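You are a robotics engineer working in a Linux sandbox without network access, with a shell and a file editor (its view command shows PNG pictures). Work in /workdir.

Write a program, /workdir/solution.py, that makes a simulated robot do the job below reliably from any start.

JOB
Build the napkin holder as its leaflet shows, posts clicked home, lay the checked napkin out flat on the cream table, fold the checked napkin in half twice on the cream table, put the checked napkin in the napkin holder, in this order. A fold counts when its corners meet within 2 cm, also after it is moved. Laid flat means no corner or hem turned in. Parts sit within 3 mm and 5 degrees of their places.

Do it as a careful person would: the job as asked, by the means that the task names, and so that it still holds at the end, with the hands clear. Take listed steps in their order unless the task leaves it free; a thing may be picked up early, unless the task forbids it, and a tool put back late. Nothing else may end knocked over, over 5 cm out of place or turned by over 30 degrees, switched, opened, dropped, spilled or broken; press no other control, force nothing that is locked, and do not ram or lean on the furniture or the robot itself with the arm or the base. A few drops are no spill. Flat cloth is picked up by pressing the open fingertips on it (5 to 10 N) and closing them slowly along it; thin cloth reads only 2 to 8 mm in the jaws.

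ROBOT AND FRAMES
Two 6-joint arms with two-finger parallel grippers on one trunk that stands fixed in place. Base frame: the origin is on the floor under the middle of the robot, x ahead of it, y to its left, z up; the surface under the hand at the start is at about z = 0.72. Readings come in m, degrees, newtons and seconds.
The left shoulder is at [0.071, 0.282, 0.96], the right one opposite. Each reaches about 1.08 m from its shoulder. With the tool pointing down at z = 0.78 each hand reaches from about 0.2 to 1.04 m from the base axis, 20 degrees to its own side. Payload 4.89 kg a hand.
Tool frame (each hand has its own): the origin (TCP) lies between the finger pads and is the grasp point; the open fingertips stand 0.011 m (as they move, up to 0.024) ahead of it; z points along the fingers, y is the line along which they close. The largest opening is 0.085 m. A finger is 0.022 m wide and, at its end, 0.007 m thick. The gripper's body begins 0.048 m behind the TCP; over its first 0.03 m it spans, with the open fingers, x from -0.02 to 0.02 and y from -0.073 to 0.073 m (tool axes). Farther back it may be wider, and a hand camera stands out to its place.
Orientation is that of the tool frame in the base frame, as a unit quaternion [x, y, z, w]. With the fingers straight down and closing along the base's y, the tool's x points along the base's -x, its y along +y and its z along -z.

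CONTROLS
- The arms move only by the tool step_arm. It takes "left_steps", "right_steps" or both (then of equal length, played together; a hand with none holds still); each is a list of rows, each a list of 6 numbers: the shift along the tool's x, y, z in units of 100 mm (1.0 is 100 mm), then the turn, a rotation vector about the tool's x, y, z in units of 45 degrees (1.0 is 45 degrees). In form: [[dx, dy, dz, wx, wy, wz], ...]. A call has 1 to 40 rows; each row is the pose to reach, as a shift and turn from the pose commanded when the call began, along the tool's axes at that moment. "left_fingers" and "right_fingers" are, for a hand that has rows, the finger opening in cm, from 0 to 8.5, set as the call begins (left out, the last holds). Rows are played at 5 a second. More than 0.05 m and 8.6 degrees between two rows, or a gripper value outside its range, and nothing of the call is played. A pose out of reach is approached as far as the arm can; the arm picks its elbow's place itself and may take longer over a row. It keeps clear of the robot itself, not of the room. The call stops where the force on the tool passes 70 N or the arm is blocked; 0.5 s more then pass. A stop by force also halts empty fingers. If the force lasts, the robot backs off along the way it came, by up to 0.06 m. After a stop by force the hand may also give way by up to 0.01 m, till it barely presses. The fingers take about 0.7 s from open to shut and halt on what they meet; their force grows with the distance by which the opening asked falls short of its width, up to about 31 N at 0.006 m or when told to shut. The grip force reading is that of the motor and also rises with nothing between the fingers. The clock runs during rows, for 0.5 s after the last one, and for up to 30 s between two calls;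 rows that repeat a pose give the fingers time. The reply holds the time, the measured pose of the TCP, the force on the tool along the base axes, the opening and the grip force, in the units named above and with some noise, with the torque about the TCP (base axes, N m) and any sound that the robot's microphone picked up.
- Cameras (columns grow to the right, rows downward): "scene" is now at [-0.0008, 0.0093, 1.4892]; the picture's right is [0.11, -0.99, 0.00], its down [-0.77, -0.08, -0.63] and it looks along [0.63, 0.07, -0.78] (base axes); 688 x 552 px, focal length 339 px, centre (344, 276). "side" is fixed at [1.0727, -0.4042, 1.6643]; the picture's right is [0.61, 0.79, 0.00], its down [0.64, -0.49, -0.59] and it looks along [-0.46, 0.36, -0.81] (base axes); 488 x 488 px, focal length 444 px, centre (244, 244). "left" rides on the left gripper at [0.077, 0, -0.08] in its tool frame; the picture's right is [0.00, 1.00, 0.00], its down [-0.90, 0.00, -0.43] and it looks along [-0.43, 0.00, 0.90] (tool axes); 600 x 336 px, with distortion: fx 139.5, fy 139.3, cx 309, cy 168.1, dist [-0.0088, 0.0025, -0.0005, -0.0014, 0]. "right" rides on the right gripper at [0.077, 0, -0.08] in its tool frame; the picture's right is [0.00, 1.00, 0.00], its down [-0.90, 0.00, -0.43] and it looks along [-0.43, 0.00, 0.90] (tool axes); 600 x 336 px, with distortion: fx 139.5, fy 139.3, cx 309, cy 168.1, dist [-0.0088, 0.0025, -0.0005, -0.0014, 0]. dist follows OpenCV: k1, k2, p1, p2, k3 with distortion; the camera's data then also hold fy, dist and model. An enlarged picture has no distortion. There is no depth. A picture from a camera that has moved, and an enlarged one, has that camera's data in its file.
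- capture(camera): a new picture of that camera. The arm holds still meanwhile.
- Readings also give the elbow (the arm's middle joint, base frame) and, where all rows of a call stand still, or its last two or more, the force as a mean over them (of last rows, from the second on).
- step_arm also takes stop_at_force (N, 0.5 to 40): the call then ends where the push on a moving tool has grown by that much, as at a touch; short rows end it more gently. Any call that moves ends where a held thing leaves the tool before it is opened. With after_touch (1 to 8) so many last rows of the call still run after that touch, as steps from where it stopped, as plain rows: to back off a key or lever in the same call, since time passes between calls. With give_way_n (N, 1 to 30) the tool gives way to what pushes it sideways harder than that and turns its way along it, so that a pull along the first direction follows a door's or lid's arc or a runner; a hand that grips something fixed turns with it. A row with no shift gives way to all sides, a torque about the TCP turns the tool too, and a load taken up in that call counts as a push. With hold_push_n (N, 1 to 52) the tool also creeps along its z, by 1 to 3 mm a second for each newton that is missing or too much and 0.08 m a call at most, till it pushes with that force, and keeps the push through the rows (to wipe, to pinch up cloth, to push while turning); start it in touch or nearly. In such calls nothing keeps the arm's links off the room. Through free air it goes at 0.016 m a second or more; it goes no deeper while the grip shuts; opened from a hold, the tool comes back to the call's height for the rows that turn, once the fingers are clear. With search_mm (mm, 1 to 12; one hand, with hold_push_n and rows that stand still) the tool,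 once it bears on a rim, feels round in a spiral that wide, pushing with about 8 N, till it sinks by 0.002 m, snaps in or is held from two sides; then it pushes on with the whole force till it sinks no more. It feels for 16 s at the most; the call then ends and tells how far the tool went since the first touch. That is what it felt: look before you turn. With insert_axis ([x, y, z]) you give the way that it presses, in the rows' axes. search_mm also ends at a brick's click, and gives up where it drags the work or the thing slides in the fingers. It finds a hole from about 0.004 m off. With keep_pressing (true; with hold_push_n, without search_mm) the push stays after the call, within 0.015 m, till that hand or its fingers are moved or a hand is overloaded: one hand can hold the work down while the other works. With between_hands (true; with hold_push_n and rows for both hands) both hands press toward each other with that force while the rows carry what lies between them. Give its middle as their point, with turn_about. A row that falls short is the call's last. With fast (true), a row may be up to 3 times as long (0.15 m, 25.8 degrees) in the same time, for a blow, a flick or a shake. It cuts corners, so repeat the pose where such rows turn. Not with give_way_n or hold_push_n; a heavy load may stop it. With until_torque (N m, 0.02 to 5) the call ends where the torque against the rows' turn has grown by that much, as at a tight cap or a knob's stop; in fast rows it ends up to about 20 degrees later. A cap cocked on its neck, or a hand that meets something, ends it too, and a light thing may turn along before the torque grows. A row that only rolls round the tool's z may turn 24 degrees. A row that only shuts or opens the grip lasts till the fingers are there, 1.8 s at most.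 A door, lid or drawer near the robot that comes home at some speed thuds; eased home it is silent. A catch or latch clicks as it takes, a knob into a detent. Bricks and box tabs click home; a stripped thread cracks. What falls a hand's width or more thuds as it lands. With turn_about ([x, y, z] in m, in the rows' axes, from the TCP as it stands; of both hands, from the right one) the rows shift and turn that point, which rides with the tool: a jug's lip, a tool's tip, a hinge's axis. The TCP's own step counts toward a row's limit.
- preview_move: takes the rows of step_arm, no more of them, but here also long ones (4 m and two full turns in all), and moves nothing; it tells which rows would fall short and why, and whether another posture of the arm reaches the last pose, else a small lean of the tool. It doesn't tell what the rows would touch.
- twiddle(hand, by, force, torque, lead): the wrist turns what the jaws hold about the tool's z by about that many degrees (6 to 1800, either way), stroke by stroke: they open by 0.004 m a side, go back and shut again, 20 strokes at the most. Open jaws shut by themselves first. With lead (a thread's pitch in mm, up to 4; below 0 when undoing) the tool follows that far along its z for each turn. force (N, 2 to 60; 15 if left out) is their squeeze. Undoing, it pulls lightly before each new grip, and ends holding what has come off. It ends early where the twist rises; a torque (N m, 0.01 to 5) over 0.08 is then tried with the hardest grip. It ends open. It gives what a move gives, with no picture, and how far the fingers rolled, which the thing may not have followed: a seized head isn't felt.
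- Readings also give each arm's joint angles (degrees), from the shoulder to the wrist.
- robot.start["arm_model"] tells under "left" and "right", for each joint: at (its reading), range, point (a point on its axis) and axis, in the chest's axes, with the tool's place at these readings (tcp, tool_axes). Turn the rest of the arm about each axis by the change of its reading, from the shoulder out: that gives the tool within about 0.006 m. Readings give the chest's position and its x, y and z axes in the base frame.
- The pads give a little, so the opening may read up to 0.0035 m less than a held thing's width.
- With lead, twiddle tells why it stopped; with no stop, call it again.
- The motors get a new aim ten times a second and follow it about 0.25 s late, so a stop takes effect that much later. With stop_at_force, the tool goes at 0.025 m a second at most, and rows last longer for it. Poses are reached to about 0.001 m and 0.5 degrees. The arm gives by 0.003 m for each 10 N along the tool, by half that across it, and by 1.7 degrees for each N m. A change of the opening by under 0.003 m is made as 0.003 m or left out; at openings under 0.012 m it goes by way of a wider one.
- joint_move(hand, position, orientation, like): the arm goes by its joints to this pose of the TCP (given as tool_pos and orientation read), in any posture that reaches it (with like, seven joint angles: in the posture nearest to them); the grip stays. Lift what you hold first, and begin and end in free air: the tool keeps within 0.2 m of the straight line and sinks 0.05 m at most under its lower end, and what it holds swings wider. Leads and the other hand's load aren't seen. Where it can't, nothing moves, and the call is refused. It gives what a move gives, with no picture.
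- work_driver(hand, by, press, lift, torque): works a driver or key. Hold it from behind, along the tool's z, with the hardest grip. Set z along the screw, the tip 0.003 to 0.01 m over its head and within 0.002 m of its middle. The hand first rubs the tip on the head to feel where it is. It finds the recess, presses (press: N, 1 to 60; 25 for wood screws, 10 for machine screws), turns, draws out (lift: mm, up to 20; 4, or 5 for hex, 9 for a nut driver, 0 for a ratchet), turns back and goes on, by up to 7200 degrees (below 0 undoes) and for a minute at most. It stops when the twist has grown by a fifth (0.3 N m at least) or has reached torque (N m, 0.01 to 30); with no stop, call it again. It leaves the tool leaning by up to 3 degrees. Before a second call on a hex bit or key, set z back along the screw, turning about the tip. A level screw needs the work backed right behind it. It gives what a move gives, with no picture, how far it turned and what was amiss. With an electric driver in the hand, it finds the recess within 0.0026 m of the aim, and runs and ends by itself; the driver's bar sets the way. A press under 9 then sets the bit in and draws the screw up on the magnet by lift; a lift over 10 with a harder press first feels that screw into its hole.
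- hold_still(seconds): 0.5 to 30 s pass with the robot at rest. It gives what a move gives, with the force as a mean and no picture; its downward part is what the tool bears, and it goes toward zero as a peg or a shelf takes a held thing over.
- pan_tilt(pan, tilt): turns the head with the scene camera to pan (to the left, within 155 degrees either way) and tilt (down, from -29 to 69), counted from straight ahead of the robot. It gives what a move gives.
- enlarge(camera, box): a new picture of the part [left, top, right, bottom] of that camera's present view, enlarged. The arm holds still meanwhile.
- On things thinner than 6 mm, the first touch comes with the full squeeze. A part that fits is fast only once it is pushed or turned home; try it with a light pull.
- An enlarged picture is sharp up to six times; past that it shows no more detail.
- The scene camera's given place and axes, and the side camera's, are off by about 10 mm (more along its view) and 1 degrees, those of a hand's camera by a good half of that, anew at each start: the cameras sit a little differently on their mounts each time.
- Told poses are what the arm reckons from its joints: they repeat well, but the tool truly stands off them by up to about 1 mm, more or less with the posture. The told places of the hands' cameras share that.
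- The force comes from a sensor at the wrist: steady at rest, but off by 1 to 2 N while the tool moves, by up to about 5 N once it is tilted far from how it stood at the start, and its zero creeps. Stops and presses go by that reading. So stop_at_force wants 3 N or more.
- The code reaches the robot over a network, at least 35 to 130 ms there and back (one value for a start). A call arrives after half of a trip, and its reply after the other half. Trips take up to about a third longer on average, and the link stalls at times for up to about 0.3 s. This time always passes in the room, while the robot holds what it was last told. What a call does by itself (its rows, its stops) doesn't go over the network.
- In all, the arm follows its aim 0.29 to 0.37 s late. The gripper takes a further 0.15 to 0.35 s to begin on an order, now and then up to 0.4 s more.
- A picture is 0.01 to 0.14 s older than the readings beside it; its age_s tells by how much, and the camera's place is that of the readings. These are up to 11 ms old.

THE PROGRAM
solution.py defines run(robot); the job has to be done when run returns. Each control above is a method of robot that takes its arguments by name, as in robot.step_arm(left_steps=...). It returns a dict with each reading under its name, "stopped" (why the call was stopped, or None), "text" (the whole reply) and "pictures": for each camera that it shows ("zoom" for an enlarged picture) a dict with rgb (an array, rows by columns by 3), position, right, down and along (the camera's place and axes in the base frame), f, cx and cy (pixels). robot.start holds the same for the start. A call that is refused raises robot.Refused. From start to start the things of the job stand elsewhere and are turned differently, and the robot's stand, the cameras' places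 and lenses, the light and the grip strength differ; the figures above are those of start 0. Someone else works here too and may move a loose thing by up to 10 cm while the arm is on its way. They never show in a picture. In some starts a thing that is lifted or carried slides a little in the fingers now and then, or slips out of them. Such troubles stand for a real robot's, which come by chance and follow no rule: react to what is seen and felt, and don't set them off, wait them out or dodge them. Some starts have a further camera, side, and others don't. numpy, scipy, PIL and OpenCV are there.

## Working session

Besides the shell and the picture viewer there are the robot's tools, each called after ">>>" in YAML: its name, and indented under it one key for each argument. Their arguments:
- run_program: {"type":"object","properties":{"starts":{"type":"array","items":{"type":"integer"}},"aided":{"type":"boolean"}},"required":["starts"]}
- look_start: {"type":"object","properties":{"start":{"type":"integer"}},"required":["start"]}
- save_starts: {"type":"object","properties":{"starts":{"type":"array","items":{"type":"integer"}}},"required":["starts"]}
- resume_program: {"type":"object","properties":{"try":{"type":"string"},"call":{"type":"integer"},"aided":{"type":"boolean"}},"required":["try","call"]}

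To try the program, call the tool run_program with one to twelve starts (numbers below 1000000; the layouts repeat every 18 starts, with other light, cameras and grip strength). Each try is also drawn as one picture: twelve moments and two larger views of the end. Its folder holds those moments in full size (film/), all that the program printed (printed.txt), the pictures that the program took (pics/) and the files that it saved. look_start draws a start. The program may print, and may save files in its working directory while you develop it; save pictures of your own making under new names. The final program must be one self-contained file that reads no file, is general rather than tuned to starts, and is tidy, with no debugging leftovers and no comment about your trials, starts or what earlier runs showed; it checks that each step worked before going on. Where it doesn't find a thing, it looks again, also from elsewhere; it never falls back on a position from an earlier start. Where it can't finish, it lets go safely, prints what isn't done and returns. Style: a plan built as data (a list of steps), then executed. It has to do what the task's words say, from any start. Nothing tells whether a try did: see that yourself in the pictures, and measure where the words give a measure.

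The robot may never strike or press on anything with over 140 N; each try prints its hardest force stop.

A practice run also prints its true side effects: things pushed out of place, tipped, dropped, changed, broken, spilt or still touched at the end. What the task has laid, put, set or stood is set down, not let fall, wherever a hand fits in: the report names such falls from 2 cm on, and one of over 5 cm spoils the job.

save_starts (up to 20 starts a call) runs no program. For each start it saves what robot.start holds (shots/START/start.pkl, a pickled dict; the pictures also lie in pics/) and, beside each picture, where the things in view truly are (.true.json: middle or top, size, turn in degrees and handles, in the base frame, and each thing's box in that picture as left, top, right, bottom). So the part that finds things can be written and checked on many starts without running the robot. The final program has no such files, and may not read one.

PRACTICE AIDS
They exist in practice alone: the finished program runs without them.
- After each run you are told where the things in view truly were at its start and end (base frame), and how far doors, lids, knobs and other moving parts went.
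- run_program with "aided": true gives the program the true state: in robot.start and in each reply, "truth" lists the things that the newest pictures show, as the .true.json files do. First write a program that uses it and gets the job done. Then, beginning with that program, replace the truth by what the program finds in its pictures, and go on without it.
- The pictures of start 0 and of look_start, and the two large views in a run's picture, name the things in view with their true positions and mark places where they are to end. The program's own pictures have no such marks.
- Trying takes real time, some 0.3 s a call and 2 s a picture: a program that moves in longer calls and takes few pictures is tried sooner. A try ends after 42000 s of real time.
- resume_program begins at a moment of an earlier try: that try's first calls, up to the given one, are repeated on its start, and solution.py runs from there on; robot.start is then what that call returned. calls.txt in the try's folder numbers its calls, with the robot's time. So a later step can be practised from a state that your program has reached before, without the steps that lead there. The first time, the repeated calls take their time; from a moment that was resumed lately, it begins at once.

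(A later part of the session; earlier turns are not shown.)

```bash
cd /workdir && ls && wc -l src/*.py && cat src/fold.py
```

```text
cl.py
ds.py
edit.py
last.sh
lg.py
lib.py
mk.py
mkdev.sh
mock.py
mont.py
pics
rs.py
runs
shots
show.sh
solution.py
src
st.py
start0
t1.py
t2.py
t3.py
t4.py
t5.py
t6.py
t7.py
t8.py
t9.py
tmp
   291 src/bench.py
   513 src/build.py
    74 src/cl0.py
    52 src/cl1.py
   542 src/cloth.py
   244 src/core.py
    50 src/d1.py
   138 src/dev.py
    82 src/dev0.py
    21 src/e1.py
    24 src/e10.py
    18 src/e11.py
    19 src/e12.py
    40 src/e13.py
    37 src/e14.py
    27 src/e15.py
    42 src/e16.py
    38 src/e17.py
    42 src/e18.py
    31 src/e19.py
    16 src/e2.py
    48 src/e20.py
    16 src/e21.py
    79 src/e22.py
     5 src/e23.py
    59 src/e24.py
    98 src/e25.py
   102 src/e26.py
    12 src/e27.py
    80 src/e28.py
     8 src/e29.py
    26 src/e3.py
    17 src/e4.py
    19 src/e5.py
    14 src/e6.py
    36 src/e7.py
    35 src/e8.py
    17 src/e9.py
    72 src/eye.py
    92 src/face.py
   158 src/find.py
   156 src/fit.py
   376 src/flat.py
   290 src/fold.py
   341 src/hands.py
    14 src/m1.py
    14 src/m2.py
    65 src/main.py
   147 src/outline.py
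    75 src/page.py
    78 src/room.py
    34 src/rs.py
  4924 total


# ---------------------------------------------------------------- folding the napkin

FIRM, HALF, BUNCHED = 14, 0.156, 0.0045
# Stops as (way from the middle of the folded napkin's place, height, share of the lean).
LANDING = ((-0.17, 0.18, 0), (-0.16, 0.142, 0), (-0.065, 0.103, 0), (0.018, 0.027, 0.57), (0.048, 0.008, 1))
LEAVING = ((0.088, 0.024, 0.85), (0.09, 0.12, 0.3))
Fold = collections.namedtuple("Fold", "cost holds tools spin way centre lean")


def line_pinches(bench, ends, acrosses, gaps=(0.012,)):
    """The ways for both hands to raise a small, even pleat at the two ends of a line."""
    return two_handed(bench, [Hold(end, across, STILL, 0.062, 0.026) for end, across in zip(ends, acrosses)], gaps)


def swinging(bench, tools, place, spin, height, spread=0.0):
    """The stops that carry the hanging napkin to that place and turn it on the way."""
    start = held_line(tools)[0]
    for share in np.linspace(0, 1, 2 + int(abs(spin) / 25))[:-1]:
        yield swung(bench, tools, start + share * (at_height(place, TABLE) - start) + UP * height, share * spin, spread=spread)


def fold_course(bench, plan, tools, spread=0.0):
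    """The stops that hang the halves up, those that draw them onto the table, the front one underneath, and those
    that take the open fingers off them."""
    def along(path):
        return (swung(bench, tools, plan.centre + plan.way * s + UP * z, plan.spin, plan.way, plan.lean * leaned, spread)
                for s, z, leaned in path)

    return swinging(bench, tools, plan.centre + plan.way * LANDING[0][0], plan.spin, 0.18, spread), along(LANDING), along(LEAVING)


def best_fold(bench, starts, width, sequel):
    """The cheapest fold that the arms can do, or None. `starts` holds (cost, holds, tools, front); `sequel` tells the cost
    of the next step for a napkin that was drawn that way onto that place."""
    blocks, plans, known, best = bench.blocks(), [], {}, None
    for angle, x, y in itertools.product(range(0, 360, 30), (0, -0.04, -0.08, 0.05), (0, -0.05, 0.06, 0.12)):
        way, centre = direction(angle), bench.spot + vec(x, y, 0)
        foot = rim_of(centre + way * LANDING[0][0], way, 0, width)
        if min(clearance(bench, rim_of(centre, way, HALF + 0.01, width), blocks[1:]), leeway(foot, blocks[1:])) > 0.01:
            for (cost, holds, tools, front), lean in itertools.product(starts, (35, 20)):
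                spin = wrap(angle - heading(front))
                if abs(spin) < 115:
                    cost += 2 * norm(centre - bench.spot) + abs(spin) / 200 + abs(wrap(angle, 90)) / 200 + (35 - lean) / 20
                    plans.append(Fold(cost, holds, tools, spin, way, centre, lean))
    for plan in sorted(plans, key=lambda plan: plan.cost):
        if best is not None and plan.cost > best.cost - 0.1:
            break
        key = id(plan.centre)
        if plan.cost + known.get(key, 0) < (best.cost if best else np.inf) and passes(
                bench, plan.tools, itertools.chain(*fold_course(bench, plan, plan.tools)), blocks):
            if key not in known:
                known[key] = sequel(plan.centre, plan.way)
            if plan.cost + known[key] < (best.cost if best else np.inf):
                best = plan._replace(cost=plan.cost + known[key])
    return best


def first_fold(bench, napkin):
    """The plan for the first fold. A corner that curls up could get tucked in if its half landed underneath."""
    starts, curls = [], [max(0, gap - 0.002) for gap, _, _ in napkin.gaps()[:4]]
    for k in range(2):
        a, b, c, d = np.roll(napkin.corners, -k, 0)
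        ends = np.array([a + b, d + c]) / 2
        inward = unit(ends[1] - ends[0]) * 0.03
        front = np.cross(UP, inward) * np.sign(np.cross(UP, inward) @ (b - a))
        risks = max(curls[k + 1], curls[k + 2]), max(curls[k], curls[k - 1])
        for cost, holds, tools in line_pinches(bench, ends + (inward, -inward), (unit(b - a), unit(c - d)), (0.012, 0.07)):
            starts += [(0.5 * cost + 60 * risk, holds, tools, front * sense) for risk, sense in zip(risks, (1, -1))]

    def sequel(centre, way):
        pinches = line_pinches(bench, centre + np.outer((1, -1), way) * (HALF / 2 - 0.015), [np.cross(UP, way)] * 2)
        return 2 * max(0.05, min((cost for cost, _, _ in pinches), default=np.inf) - 0.7)

    return best_fold(bench, starts, SIDE, sequel)


def second_fold(bench, napkin):
    middle, long, short = napkin.box()
    ends = np.array([np.mean([napkin.edge(middle + short * k, long * sense) for k in (-0.3, 0.3)], axis=0) for sense in (1, -1)])
    edges = np.array([napkin.edge(ends.mean(0), short * sense) for sense in (1, -1)])
    inward, across = unit(edges[1] - edges[0]) * 0.012, unit(ends[0] - ends[1])
    starts = [(0.7 * cost, holds, tools, np.cross(UP, inward) * sense)
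              for cost, holds, tools in line_pinches(bench, edges + (inward, -inward), (across, across)) for sense in (1, -1)]

    def sequel(centre, way):
        plan = best_stowing(bench, centre + way * (HALF / 2 + 0.02), way)
        return np.inf if plan is None else max(0.1, plan.cost - 1.1)

    return best_fold(bench, starts, SIDE / 2, sequel)


def last_fold(bench, napkin):
    """Where the middle of the quartered napkin's newest fold would lie if it lay flat, and the way in which it faces."""
    middle, long, short = napkin.box()
    front = unit(min((long, -long, short, -short), key=lambda side: unit(side) @ bench.hems[-1]))
    return max(napkin.edge(middle, front), napkin.edge(middle, -front) + front * SIDE / 2, key=lambda edge: edge @ front), front


def stripe_offset(view, point, across, along):
    """How far from the point, along `across`, the clearest white stripe lies, or None; it is looked at over the stretch `along`."""
    offsets = np.arange(-0.024, 0.0245, 0.001)
    places = point + np.outer(offsets, across)[:, None] + np.outer(np.linspace(0, 1, 15), along)
    profile = ndimage.gaussian_filter1d(np.median(view.sample(view.project(places), view.logs[..., 0]), axis=1), 1.5)
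    ridge = profile[7:-7] - np.maximum(profile[:-14], profile[14:])
    weights = np.maximum(ridge - ridge.max() / 2, 0)
    return float(offsets[7:-7] @ weights / weights.sum()) if ridge.max() > 0.12 else None


def centred(bench, napkin, hand, tool, hold):
    """The tool pose moved along its closing line, so that the stripe along the napkin's middle lies midway between the fingers."""
    inward = unit(napkin.middle - hold.point)
    offset = stripe_offset(bench.eyes[hand].look(area(hold.point, 0.06, 0)), hold.point, hold.across, inward * 0.025)
    note('centred', hand, offset)
    if offset is None:
        raise Trouble("the napkin's middle stripe does not show where it should")
    return shifted(tool, hold.across * offset)


def take_fold(bench, napkin, plan):
    """Pinch all the napkin's layers as the plan says; tells the ways in which its open sides will face once it is turned."""
    if plan is None:
        raise Spoilt("the napkin does not lie as it should, or not within reach")
    tools, holds, hems = plan.tools, plan.holds, bench.hems
    dbg_plan('fold', tools)
    note('plan', round(plan.cost, 2), 'spin', round(plan.spin), 'way', round(heading(plan.way)))
    hover(bench, tools, holds)
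    check_unmoved(bench, next(iter(tools)), napkin)
    if len(hems) < 2:
        tools = {hand: centred(bench, napkin, hand, tool, holds[hand]) for hand, tool in tools.items()}
    # Coming down on a slant, the fingertips lay the edge of the first fold over outward.
    caught = pinch(bench, tools, holds, FIRM if hems else PUSH, -hems[0] * 0.012 if len(hems) == 1 else STILL)
    dbg_even(bench, napkin, holds)
    dbg_hands(bench, 'shut', list(tools))
    if not caught or not all(TWO_LAYERS * bool(hems) < bench.rig.opening(hand) < BUNCHED for hand in tools):
        iron_out(bench, list(tools), napkin.middle)
        raise Trouble("the fingers did not catch all the layers")
    bench.hems = []
    return [turn(UP, plan.spin) @ hem for hem in hems]


def fold(bench, napkin, plan, stretch):
    """Pinch up the middle line, so that the halves hang together, and draw them onto the table."""
    hems, tools = take_fold(bench, napkin, plan), present(bench, HANDS)
    carry(bench, [next(fold_course(bench, plan, tools)[0])], 0.12)
    lifting, landing, leaving = map(list, fold_course(bench, plan, tools, draw_taut(bench, stretch)))
    dbg_hands(bench, 'hang', HANDS[:1 + len(hems)])
    bench.napkin, bench.trail = plan.centre, -plan.way
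    carry(bench, lifting[1:] + landing, 0.1)
    dbg_hands(bench, 'down', HANDS[:1])
    release(bench, 0.022, leaving)
    bench.hems = hems + [-plan.way]
    lift_off(bench, HANDS)
    return see_napkin(bench)


def halved(bench, napkin):
    return len(bench.hems) == 1 and napkin.measures(SIDE, SIDE / 2, OVER)


def quartered(bench, napkin):
    return len(bench.hems) == 2 and napkin.measures(SIDE / 2, SIDE / 2, OVER)


OVER = 0.04


def fold_once(bench):
    napkin = last_seen(bench)
    bench.seen = fold(bench, napkin, first_fold(bench, napkin) if napkin.flat else None, 0.01)
    if not halved(bench, bench.seen):
        raise Spoilt("the halves do not meet")


def fold_again(bench):
    """Where the hands cannot work on the halved napkin side by side, it is first turned to lie lengthwise."""
    napkin = last_seen(bench)
    plan = second_fold(bench, napkin) if halved(bench, napkin) else None
    askew = wrap(heading(napkin.box()[1]), 180)
    if halved(bench, napkin) and (plan is None or plan.cost > 1.3 and abs(askew) > 20):
        turn_napkin(bench, napkin, bench.spot, -askew)
        napkin = see_napkin(bench)
        plan = second_fold(bench, napkin) if halved(bench, napkin) else None
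    bench.seen = fold(bench, napkin, plan, 0.004)
    if not quartered(bench, bench.seen):
        raise Spoilt("the quarters do not meet")


# ---------------------------------------------------------------- putting it away

# Stops as (way from the holder's middle, height, lean).
OVER_WALL = ((-0.165, 0.205, 0), (-0.165, 0.158, 0), (-0.1, 0.145, 10), (-0.04, 0.105, 20))
INTO_HOLDER = ((0.01, 0.06, 20), (0.042, 0.032, 15), (0.056, 0.022, 6))
OUT_OF_HOLDER = ((0.064, 0.034, 4), (0.076, 0.066, 0), (0.076, 0.14, 0))
Stowing = collections.namedtuple("Stowing", "cost holds tools spin way shift")


def edge_pinches(bench, edge, front):
    """The ways to turn up the edge that faces `front`, as (cost, holds, tools). The layers keep together best in two hands.
    The outer finger has to reach down to the table while the inner one stands on the cloth."""
    middle, *ends = (Hold(edge - front * 0.014 + np.cross(UP, front) * side, front, -front * 0.029, 0.058) for side in (0, 0.064, -0.064))
    ways = two_handed(bench, ends, (0.012, 0.045)) + [(cost + 4, {hand: middle}, tools) for hand in HANDS
                                                      for cost, tools in takes(bench, {hand: middle})]
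    return [(cost, holds, {hand: touching(ground(bench, apply(tool, UP * tip_reach(middle.bite))), leaning(front, 3) @ tool[:3, :3], middle.bite)
                           for hand, tool in tools.items()}) for cost, holds, tools in ways]


def stow_course(bench, plan, tools):
    """The stops that hang the folded napkin up and draw it over the holder's side, which bends its end back, those that
    lay it down, and those that take the open fingers off it."""
    def along(path):
        return (swung(bench, tools, middle + plan.way * s + UP * z, plan.spin, plan.way, lean, slack=30) for s, z, lean in path)

    middle = at_height(bench.holder[:3, 3], TABLE)
    lifting = swinging(bench, tools, middle + plan.way * OVER_WALL[0][0], plan.spin, OVER_WALL[0][1])
    return itertools.chain(lifting, along(OVER_WALL)), along(INTO_HOLDER), along(OUT_OF_HOLDER)


def with_holder_slid(bench, shift):
    imagined = copy.copy(bench)
    imagined.holder = shifted(bench.holder, shift)
    return imagined


def holder_shifts(bench, rim):
    """The ways to slide the holder toward the robot's middle that keep it on the table and off the napkin."""
    yield STILL
    for x, y in itertools.product((0, -0.04, -0.08, -0.11), (0.06, 0.12, 0.17, 0.22, 0.27)):
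        slid = with_holder_slid(bench, vec(x, y, 0))
        plate = rim_of(slid.holder[:3, 3], slid.holder[:3, 0], *SLAB.half[:2] * 2)
        if min(inside(bench.table, plate).min() + 0.02, leeway(plate, bench.fixtures()[1:])) > 0.003 and not on_holder(slid, rim, 0.03).any():
            yield vec(x, y, 0)


def best_stowing(bench, edge, front, may_slide=True):
    """The cheapest way to take the napkin by its last fold, whose middle lies at `edge` and faces `front`, into the holder."""
    plans, rim = [], rim_of(edge - front * SIDE / 4, front, SIDE / 2, SIDE / 2)
    for (cost, holds, tools), k, shift in itertools.product(
            edge_pinches(bench, edge, front), range(4), holder_shifts(bench, rim) if may_slide else [STILL]):
        way = direction(heading(bench.holder[:3, 0]) + 90 * k)
        stretch = max(norm((bench.holder[:3, 3] + shift + way * 0.07 - bench.rig.arms[hand].root)[:2]) for hand in tools)
        # Other things may lie close behind the holder and to its right.
        spin, crowded = wrap(heading(way) - heading(front)), max(0, way[1], -way[0])
        if abs(spin) < 115:
            cost += abs(spin) / 200 + 1.5 * crowded + 0.15 * np.count_nonzero(shift) + norm(shift) + 6 * max(0, stretch - 0.91)
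            plans.append(Stowing(cost, holds, tools, spin, way, shift))

    def feasible(plan):
        slid, shut = with_holder_slid(bench, plan.shift), dragged(plan.tools, plan.holds)
        stops = itertools.chain([raised(plan.tools, 0.1), plan.tools, shut], *stow_course(slid, plan, shut))
        return passes(slid, plan.tools, stops, slid.blocks())

    return next(filter(feasible, sorted(plans, key=lambda plan: plan.cost)), None)


def stowed(bench, napkin):
    return quartered(bench, napkin) and on_holder(bench, napkin.rim, -0.015).all()


def fetch_holder(bench):
    """Slide the holder back to where both hands reach it."""
    napkin = last_seen(bench)
    plan = best_stowing(bench, *last_fold(bench, napkin)) if quartered(bench, napkin) else None
    note('plan fetch', plan and (round(plan.cost, 2), plan.shift, plan.slack))
    if plan is None or not plan.shift.any():
        return check_holder(bench)
    for seat, way in ((NEAR_SLAT, AHEAD), (LEFT_SLAT, LEFT)):
        if plan.shift @ way:
            pull_holder(bench, seat, plan.shift * way)


def put_away(bench):
    """Take the napkin by its last fold, where all its layers turn up together, and lay it in the holder."""
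    fetch_holder(bench)
    napkin = see_napkin(bench)
    plan = best_stowing(bench, *last_fold(bench, napkin), may_slide=False) if quartered(bench, napkin) else None
    hems, hands = take_fold(bench, napkin, plan), list(plan.tools)
    lifting, landing, leaving = map(list, stow_course(bench, plan, present(bench, hands)))
    carry(bench, lifting, 0.1)
    dbg_hands(bench, 'hang', hands)
    bench.napkin = at_height(bench.holder[:3, 3], TABLE)
    carry(bench, landing, 0.025, stop_at_force=15)
    dbg_hands(bench, 'in', hands)
    release(bench, 0.022, leaving)
    bench.hems = hems
    lift_off(bench, hands)
    if not stowed(bench, see_napkin(bench)):
        raise Spoilt("the napkin does not lie neatly in the holder")
    dbg_again()
```

```bash
cd /workdir && cat src/hands.py
```

```text
# ---------------------------------------------------------------- hands on cloth

PUSH, STILL = 6, np.zeros(3)
NARROW, IRON, WIDE, TWO_LAYERS = 0.014, 0.07, 0.084, 0.00225
# Two fingertips, `bite` apart along `across`, press on the cloth about `point` and go to the opening `end` while the hand
# moves by `drag`. A `single` hold is to take only the uppermost of several layers.
Hold = collections.namedtuple("Hold", "point across drag bite end single", defaults=(0.008, False))


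def look_down(bench, middle, distance, half=None):
    """A picture from as straight above the place as either hand's camera can get."""
    options, blocks = [], bench.blocks()
    for hand, yaw, lean in itertools.product(HANDS, (0, 90, -90, 170, -170), range(0, 60, 10)):
        root = bench.rig.arms[hand].root
        axes = turn(direction(heading(middle - root) - 90), lean) @ facing(yaw)
        tool = bench.eyes[hand].aim(middle, distance, axes, 0.07)
        if bench.room(hand, tool, 0.085, blocks) > 0.02:
            options.append((lean + abs(yaw) / 40 + 3 * norm(middle - root), hand, tool))
    if not options:
        raise Trouble("no camera gets over that place")
    _, hand, tool = min(options, key=lambda option: option[0])
    bench.take_over(hand)
    bench.travel(hand, tool, fingers=0.085)
    return bench.eyes[hand].look(None if half is None else area(middle, half, 0))


def on_holder(bench, points, margin=0.0):
    return np.abs(apply(np.linalg.inv(bench.holder), points)[..., :2]).max(-1) < SLAB.half[0] + margin


def ground(bench, point):
    """The point on what bears the cloth there: the holder's plate or the table."""
    return at_height(point, PLATE_TOP if on_holder(bench, point) else TABLE)


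def see_napkin(bench):
    """The napkin's outline; where it is not all in view, the camera follows it or searches."""
    places = [bench.spot + LEFT * y for y in (0, 0.3, -0.3, -0.6)]
    middle = places[1] if bench.napkin is None else bench.napkin
    distance, half = (0.42, 0.15) if len(bench.hems) == 2 else (0.46, 0.255)

    def allowed(points):
        hidden = (points[..., 0] > bench.back + 0.01) & (points[..., 1] < bench.back_end - 0.03)
        return (inside(bench.table, points) > -0.02) & ~hidden

    for _ in range(7):
        view = look_down(bench, middle, distance, half)
        napkin, whole = trace(view, ground(bench, middle), allowed)
        dbg_cloth(bench, view, napkin, whole)
        if whole and norm(napkin.middle - middle) < 0.12:
            bench.napkin = at_height(napkin.middle, TABLE)
            return napkin
        if napkin is None and not places:
            break
        middle = places.pop(0) if napkin is None else at_height(napkin.middle, TABLE)
        distance = min(distance + 0.04, 0.56)
        half = 0.55 * distance
    raise Trouble("the napkin does not show")


def last_seen(bench):
    napkin, bench.seen = bench.seen or see_napkin(bench), None
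    return napkin


def leaning(way, degrees):
    """The turn that swings the fingertips back against that way."""
    return turn(direction(heading(way) + 90), degrees)


def fingertips(bench, hand):
    return apply(bench.rig.tool(hand), UP * tip_reach(bench.rig.opening(hand)))


def present(bench, hands):
    return {hand: bench.rig.tool(hand) for hand in hands}


def raised(tools, height, aside=STILL):
    return {hand: shifted(tool, UP * height + aside) for hand, tool in tools.items()}


def dragged(tools, holds):
    return {hand: shifted(tool, holds[hand].drag) for hand, tool in tools.items()}


def reaching(bench, hand, point, axes, most=60):
    """Like touching, with the tool swung out of these axes as little as the arm needs, by `most` degrees at most."""
    arm, tools = bench.rig.arms[hand], []
    pivot = direction(heading(point - arm.root) - 90)
    for swing in (swing for swing in (0, 10, -10, 20, -20, 30, 40, 50, 60) if swing <= most):
        tools.append(touching(point, turn(pivot, swing) @ axes))
        if arm.margin(tools[-1]) > 10:
            return tools[-1]
    return max(tools, key=arm.margin)


def contacts(bench, hand, hold):
    """The poses, cheapest first with their cost, that put both fingertips down for that hold."""
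    found, arm, blocks = [], bench.rig.arms[hand], bench.blocks()[1:]
    for side, tilt in itertools.product((90, -90), (0, 8, -8, 15, -15, 28, -28, 40, -40)):
        axes = facing(heading(hold.across) + side, tilt)
        tool = touching(ground(bench, hold.point - axes[:, 0] * 0.011 * np.sign(tilt)), axes, hold.bite)
        room = min(bench.room(hand, shifted(tool, shift + UP * 0.005), max(hold.bite, 0.06), blocks)
                   for shift in (STILL, UP * 0.1, hold.drag * 1.3, hold.drag + UP * 0.1)[:4 if hold.drag.any() else 2])
        if room > 0.002:
            found.append((abs(tilt) / 20 + (arm.yaw(tool) / 250) ** 2 + max(0, 12 - arm.margin(tool)) / 8 + 20 * max(0, 0.02 - room), tool))
    return sorted(found, key=lambda contact: contact[0])


def takes(bench, holds, gap=0.012):
    """The cheapest ways, as (cost, tools), in which one hand or both can take their holds and stay that far apart."""
    found = {}
    choices = itertools.product(*(contacts(bench, hand, hold)[:14] for hand, hold in holds.items()))
    for cost, choice in sorted(((sum(cost for cost, _ in choice), choice) for choice in choices), key=lambda item: item[0]):
        tools = {hand: tool for hand, (_, tool) in zip(holds, choice)}
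        sides = tuple(tool[:3, 1] @ holds[hand].across > 0 for hand, tool in tools.items())
        if sides not in found and (len(tools) == 1 or min(apart(bench, tools), apart(bench, dragged(tools, holds))) > gap):
            found[sides] = cost, tools
    return list(found.values())


def either_hand(first, second):
    """The ways to share two holds between the hands without crossing the arms much."""
    return [dict(zip(HANDS, pair)) for pair in ((first, second), (second, first)) if unit(pair[0].point - pair[1].point)[1] > -0.28]


def two_handed(bench, holds, gaps=(0.012,)):
    """The ways for both hands to take the two holds with those gaps between them, as (cost, holds, tools)."""
    return list({cost: (cost, pair, tools) for pair in either_hand(*holds) for gap in gaps
                 for cost, tools in takes(bench, pair, gap)}.values())


def shared_out(bench, holds):
    """Deals the holds out in turns, as (holds, tools): to both hands at once where they stay well apart and do not pull
    against each other."""
    while holds:
        first, holds = holds[0], holds[1:]
        shares = [{hand: first} for hand in HANDS] + [pair for hold in holds if unit(first.drag) @ unit(hold.drag) > -0.5
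                                                      for pair in either_hand(first, hold)]
        turns = [(cost + (len(share) == 1) * (0.8 + 0.5 * all(tool[2, 3] > TABLE + 0.2 for tool in present(bench, share).values())),
                  share, tools) for share in shares for cost, tools in takes(bench, share, 0.05)[:1]]
        if turns:
            _, share, tools = min(turns, key=lambda option: option[0])
            holds = [hold for hold in holds if not any(hold is taken for taken in share.values())]
            yield share, tools


def passes(bench, start, stops, blocks):
    """Can the hands go on from the start through the stops, each a pose by hand, without winding a wrist round?"""
    arms, legs = bench.rig.arms, []
    for stop in stops:
        for hand, tool in stop.items():
            if arms[hand].margin(tool) < 6 or abs(arms[hand].yaw(tool) - arms[hand].yaw(start[hand])) > 100:
                return False
            if bench.room(hand, tool, 0.02, blocks[1:] if apply(tool, UP * TIP)[2] < TABLE + 0.02 else blocks) < 0.001:
                return False
            legs.append((hand, start[hand], tool))
        if len(stop) == 2 and apart(bench, stop) < 0.004:
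            return False
        start = stop
    return all(bench.room(hand, arms[hand].line(begin, end)[0](0.5), 0.02, blocks[1:]) > 0 for hand, begin, end in legs)


def held_line(tools):
    """The middle, on the table, between the shut fingertips, and the way from there to those of the first hand."""
    tips = [at_height(apply(tool, UP * TIP), TABLE) for tool in tools.values()]
    return (tips[0] + tips[-1]) / 2, (tips[0] - tips[-1]) / 2


def swung(bench, tools, place, spin, way=AHEAD, lean=0.0, spread=0.0, slack=20):
    """The hands moved as one to that place: turned about the vertical by `spin`, leaned, and each by `spread` farther
    from the other. Where an arm needs it, its hand swings out of that lean by up to `slack`."""
    half = held_line(tools)[1]
    half = turn(UP, spin) @ (half + unit(half) * spread)
    return {hand: reaching(bench, hand, place + half * SIDES[hand], leaning(way, lean) @ turn(UP, spin) @ tool[:3, :3], slack)
            for hand, tool in tools.items()}


def move_hands(bench, stops, speed, **options):
    """Move through the stops, each a tool pose by hand."""
    return bench.rig.follow({hand: [stop[hand] for stop in stops] for hand in stops[0]}, speed=speed, **options)


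def glide(bench, stops, speed, **options):
    """Move through the stops and make sure that the hands arrive."""
    reply = move_hands(bench, stops, speed, **options)
    if reply["stopped"] or any(norm(bench.rig.place(hand) - tool[:3, 3]) > 0.01 for hand, tool in stops[-1].items()):
        raise Trouble(f"the hands did not get there: {reply['stopped']}")


def hover(bench, tools, holds):
    """Bring one hand or both to 0.1 m over these poses; two hands come in together, each from its own side."""
    rig, blocks, above = bench.rig, bench.blocks(), raised(tools, 0.1)
    if len(tools) == 1:
        hand, = tools
        bench.take_over(hand)
        return bench.travel(hand, above[hand], fingers=holds[hand].bite)
    for hand in sorted(HANDS, key=lambda hand: SIDES[hand] * rig.place(hand)[1]):
        aside = (shifted(above[hand], (LEFT * SIDES[hand] + UP / 3) * y) for y in (0.12, 0.08, 0.04))
        bench.travel(hand, next((tool for tool in aside if bench.room(hand, tool, 0.06, blocks) > 0.005), above[hand]),
                     fingers=holds[hand].bite)
    glide(bench, [above], 0.15)


def check_unmoved(bench, hand, napkin):
    """Make sure, from close by, that the napkin still lies as it was seen."""
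    view, rim = bench.eyes[hand].look(napkin.rim), napkin.rim[::5]
    rim = rim[np.linalg.norm(rim - fingertips(bench, hand), axis=1) < 0.22]
    inward = np.array([unit(napkin.middle - point) for point in rim])
    within, beyond = blueness(view, rim + inward * 0.018), blueness(view, rim - inward * 0.022)
    wrong = np.sum(within < 0.1) + np.sum(beyond > 0.35)
    note('unmoved', wrong, np.isfinite(within).sum())
    if wrong > 0.25 * np.isfinite(within).sum() + 2:
        raise Trouble("the napkin is no longer where it was")


def press_on(bench, tools, push, slant=STILL):
    """Lower the fingertips to these poses, moving by `slant` as they come down, till they press on the cloth."""
    glide(bench, [raised(tools, 0.025, -slant)], 0.12)
    move_hands(bench, [raised(tools, 0.002)], 0.025, stop_at_force=6)
    bench.rig.stay(list(tools), 4, hold_push_n=push)


def holding(bench, hand):
    return 0.0002 < bench.rig.opening(hand) < 0.018


def pinch(bench, tools, holds, push, slant=STILL):
    """Gather the cloth into a pleat, take the weight off the fingertips and shut them; tells whether all have caught it."""
    rig = bench.rig
    press_on(bench, tools, push, slant)
    longest, bench.pinches = max(norm(hold.drag) for hold in holds.values()), sorted({*bench.pinches, *tools})
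    end = min(hold.end for hold in holds.values())
    if move_hands(bench, [dragged(present(bench, tools), holds)], max(longest / 4, 0.001),
                  rest=1 if longest else 4, fingers=end, hold_push_n=push)["stopped"]:
        raise Trouble("the fingers met something hard while they shut")
    rig.follow({hand: [shifted(rig.tool(hand), UP * (0.00065 * max(rig.force(hand)[2] - 1.5, push - 2) + 0.0022 * (end > NARROW)))]
                for hand in tools})
    dbg_hands(bench, 'tent', list(tools) if end > NARROW else [])
    weak = list(tools)
    for openings in ((0,), (0,), (0.006, 0)):
        for opening in openings if weak else ():
            rig.stay(weak, 4, fingers=opening)
        weak = [hand for hand in tools if rig.state[hand + "_gripper_force"] < 14]
        note('weak', [(rig.opening(hand), rig.state[hand + '_gripper_force']) for hand in weak]) if weak else 0
    note('pinch', [(rig.opening(hand), rig.state[hand + '_gripper_force']) for hand in tools])
    return all(holding(bench, hand) for hand in tools)


def ironing(tool, middle):
    """How a hand moves while it opens, so that the finger nearer to the napkin's middle stays where it is."""
    across = unit(at_height(tool[:3, 1], 0))
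    return across * np.clip(2 * across @ unit(apply(tool, UP * TIP) - middle), -1, 1) * (IRON / 2 + 0.002)


def withdrawn(tools):
    return {hand: shifted(tool, UP * 0.05 - tool[:3, 2] * 0.03) for hand, tool in tools.items()}


def iron_out(bench, hands, middle):
    """Open these pinches on the table, so that the fingers smooth the gathered cloth away from its middle where there is room."""
    blocks, ends = bench.blocks()[1:], {}
    bench.rig.stay(hands, 5, hold_push_n=PUSH)
    for hand, tool in present(bench, hands).items():
        end = shifted(tool, ironing(tool, middle))
        ends[hand] = end if bench.room(hand, end, IRON, blocks) > 0 else tool
    longest = max(norm(end[:3, 3] - bench.rig.place(hand)) for hand, end in ends.items())
    move_hands(bench, [ends], max(0.005, longest / 2), rest=2, fingers=IRON, hold_push_n=PUSH)
    bench.pinches = [hand for hand in bench.pinches if hand not in hands]
    move_hands(bench, [raised(present(bench, hands), 0.015), withdrawn(present(bench, hands))], 0.12)


def release(bench, opening, stops):
    """Open the fingers and draw them off the cloth through the stops."""
    bench.rig.stay(bench.pinches, 4, fingers=opening)
    bench.pinches = []
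    move_hands(bench, stops, 0.1)


def carry(bench, stops, speed, **options):
    """Move the cloth through the stops."""
    glide(bench, stops, speed, **options)
    if not all(holding(bench, hand) for hand in stops[0]):
        raise Trouble("the cloth has slipped from the fingers")


def draw_taut(bench, most):
    """Move the hands apart, each by `most` at most, till the cloth pulls; tells how far each is to stay out."""
    before = held_line(present(bench, HANDS))[1]
    bench.rig.follow({hand: [shifted(bench.rig.tool(hand), unit(before) * side * most)] for hand, side in SIDES.items()},
                     speed=0.025, stop_at_force=3)
    after = held_line(present(bench, HANDS))[1]
    note('span', round(2 * norm(before), 3), round(2 * norm(after), 3))
    return max(0.0, norm(after) - norm(before) - 0.003)


def lift_off(bench, hands):
    """Raise the hands well clear, so that no cloth stays caught on a finger; arms that lie close together draw apart."""
    rig, blocks, ends = bench.rig, bench.blocks(), {}
    close = apart(bench, present(bench, HANDS)) < 0.08
    for hand in HANDS if close else hands:
        home, rise = unit(at_height(rig.arms[hand].root - rig.place(hand), 0)), max(0, TABLE + 0.24 - rig.place(hand)[2])
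        options = [shifted(rig.tool(hand), UP * rise + home * back + LEFT * SIDES[hand] * 0.08 * close)
                   for back in (0.06 * close, 0.1, 0.18, 0, -0.05)]
        ends[hand] = max(options, key=lambda tool: min(bench.room(hand, tool, WIDE, blocks), 0.01))
    move_hands(bench, [ends], 0.15)


def draw_back(bench, hands):
    for hand in hands:
        if bench.rig.place(hand)[2] < TABLE + 0.1:
            move_hands(bench, [withdrawn(present(bench, [hand]))], 0.1)
    if hands:
        lift_off(bench, hands)
    for hand in hands:
        bench.park(hand)


def lay_down(bench, hands):
    """Let the cloth that hangs from these hands sink onto the free spot."""
    tools = present(bench, hands)
    middle, half = held_line(tools)
    height = max(0.25, max(fingertips(bench, hand)[2] for hand in hands) - TABLE)
    bench.napkin, bench.trail = bench.spot, None
    for place in (middle + UP * height, bench.spot + UP * height, bench.spot + UP * 0.03):
        move_hands(bench, [{hand: reaching(bench, hand, place + half * SIDES[hand], facing(bench.rig.arms[hand].yaw(tool)))
                            for hand, tool in tools.items()}], 0.15)


def free_hands(bench):
    """Lay down whatever cloth the hands still hold, let go and draw the hands back."""
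    laden = [hand for hand in bench.pinches if holding(bench, hand)]
    if any(fingertips(bench, hand)[2] > TABLE + 0.06 for hand in laden):
        draw_back(bench, [hand for hand in HANDS if hand not in laden])
        lay_down(bench, laden)
    if bench.pinches:
        release(bench, 0.035, [raised(present(bench, bench.pinches), 0.05)])
    draw_back(bench, HANDS)
```

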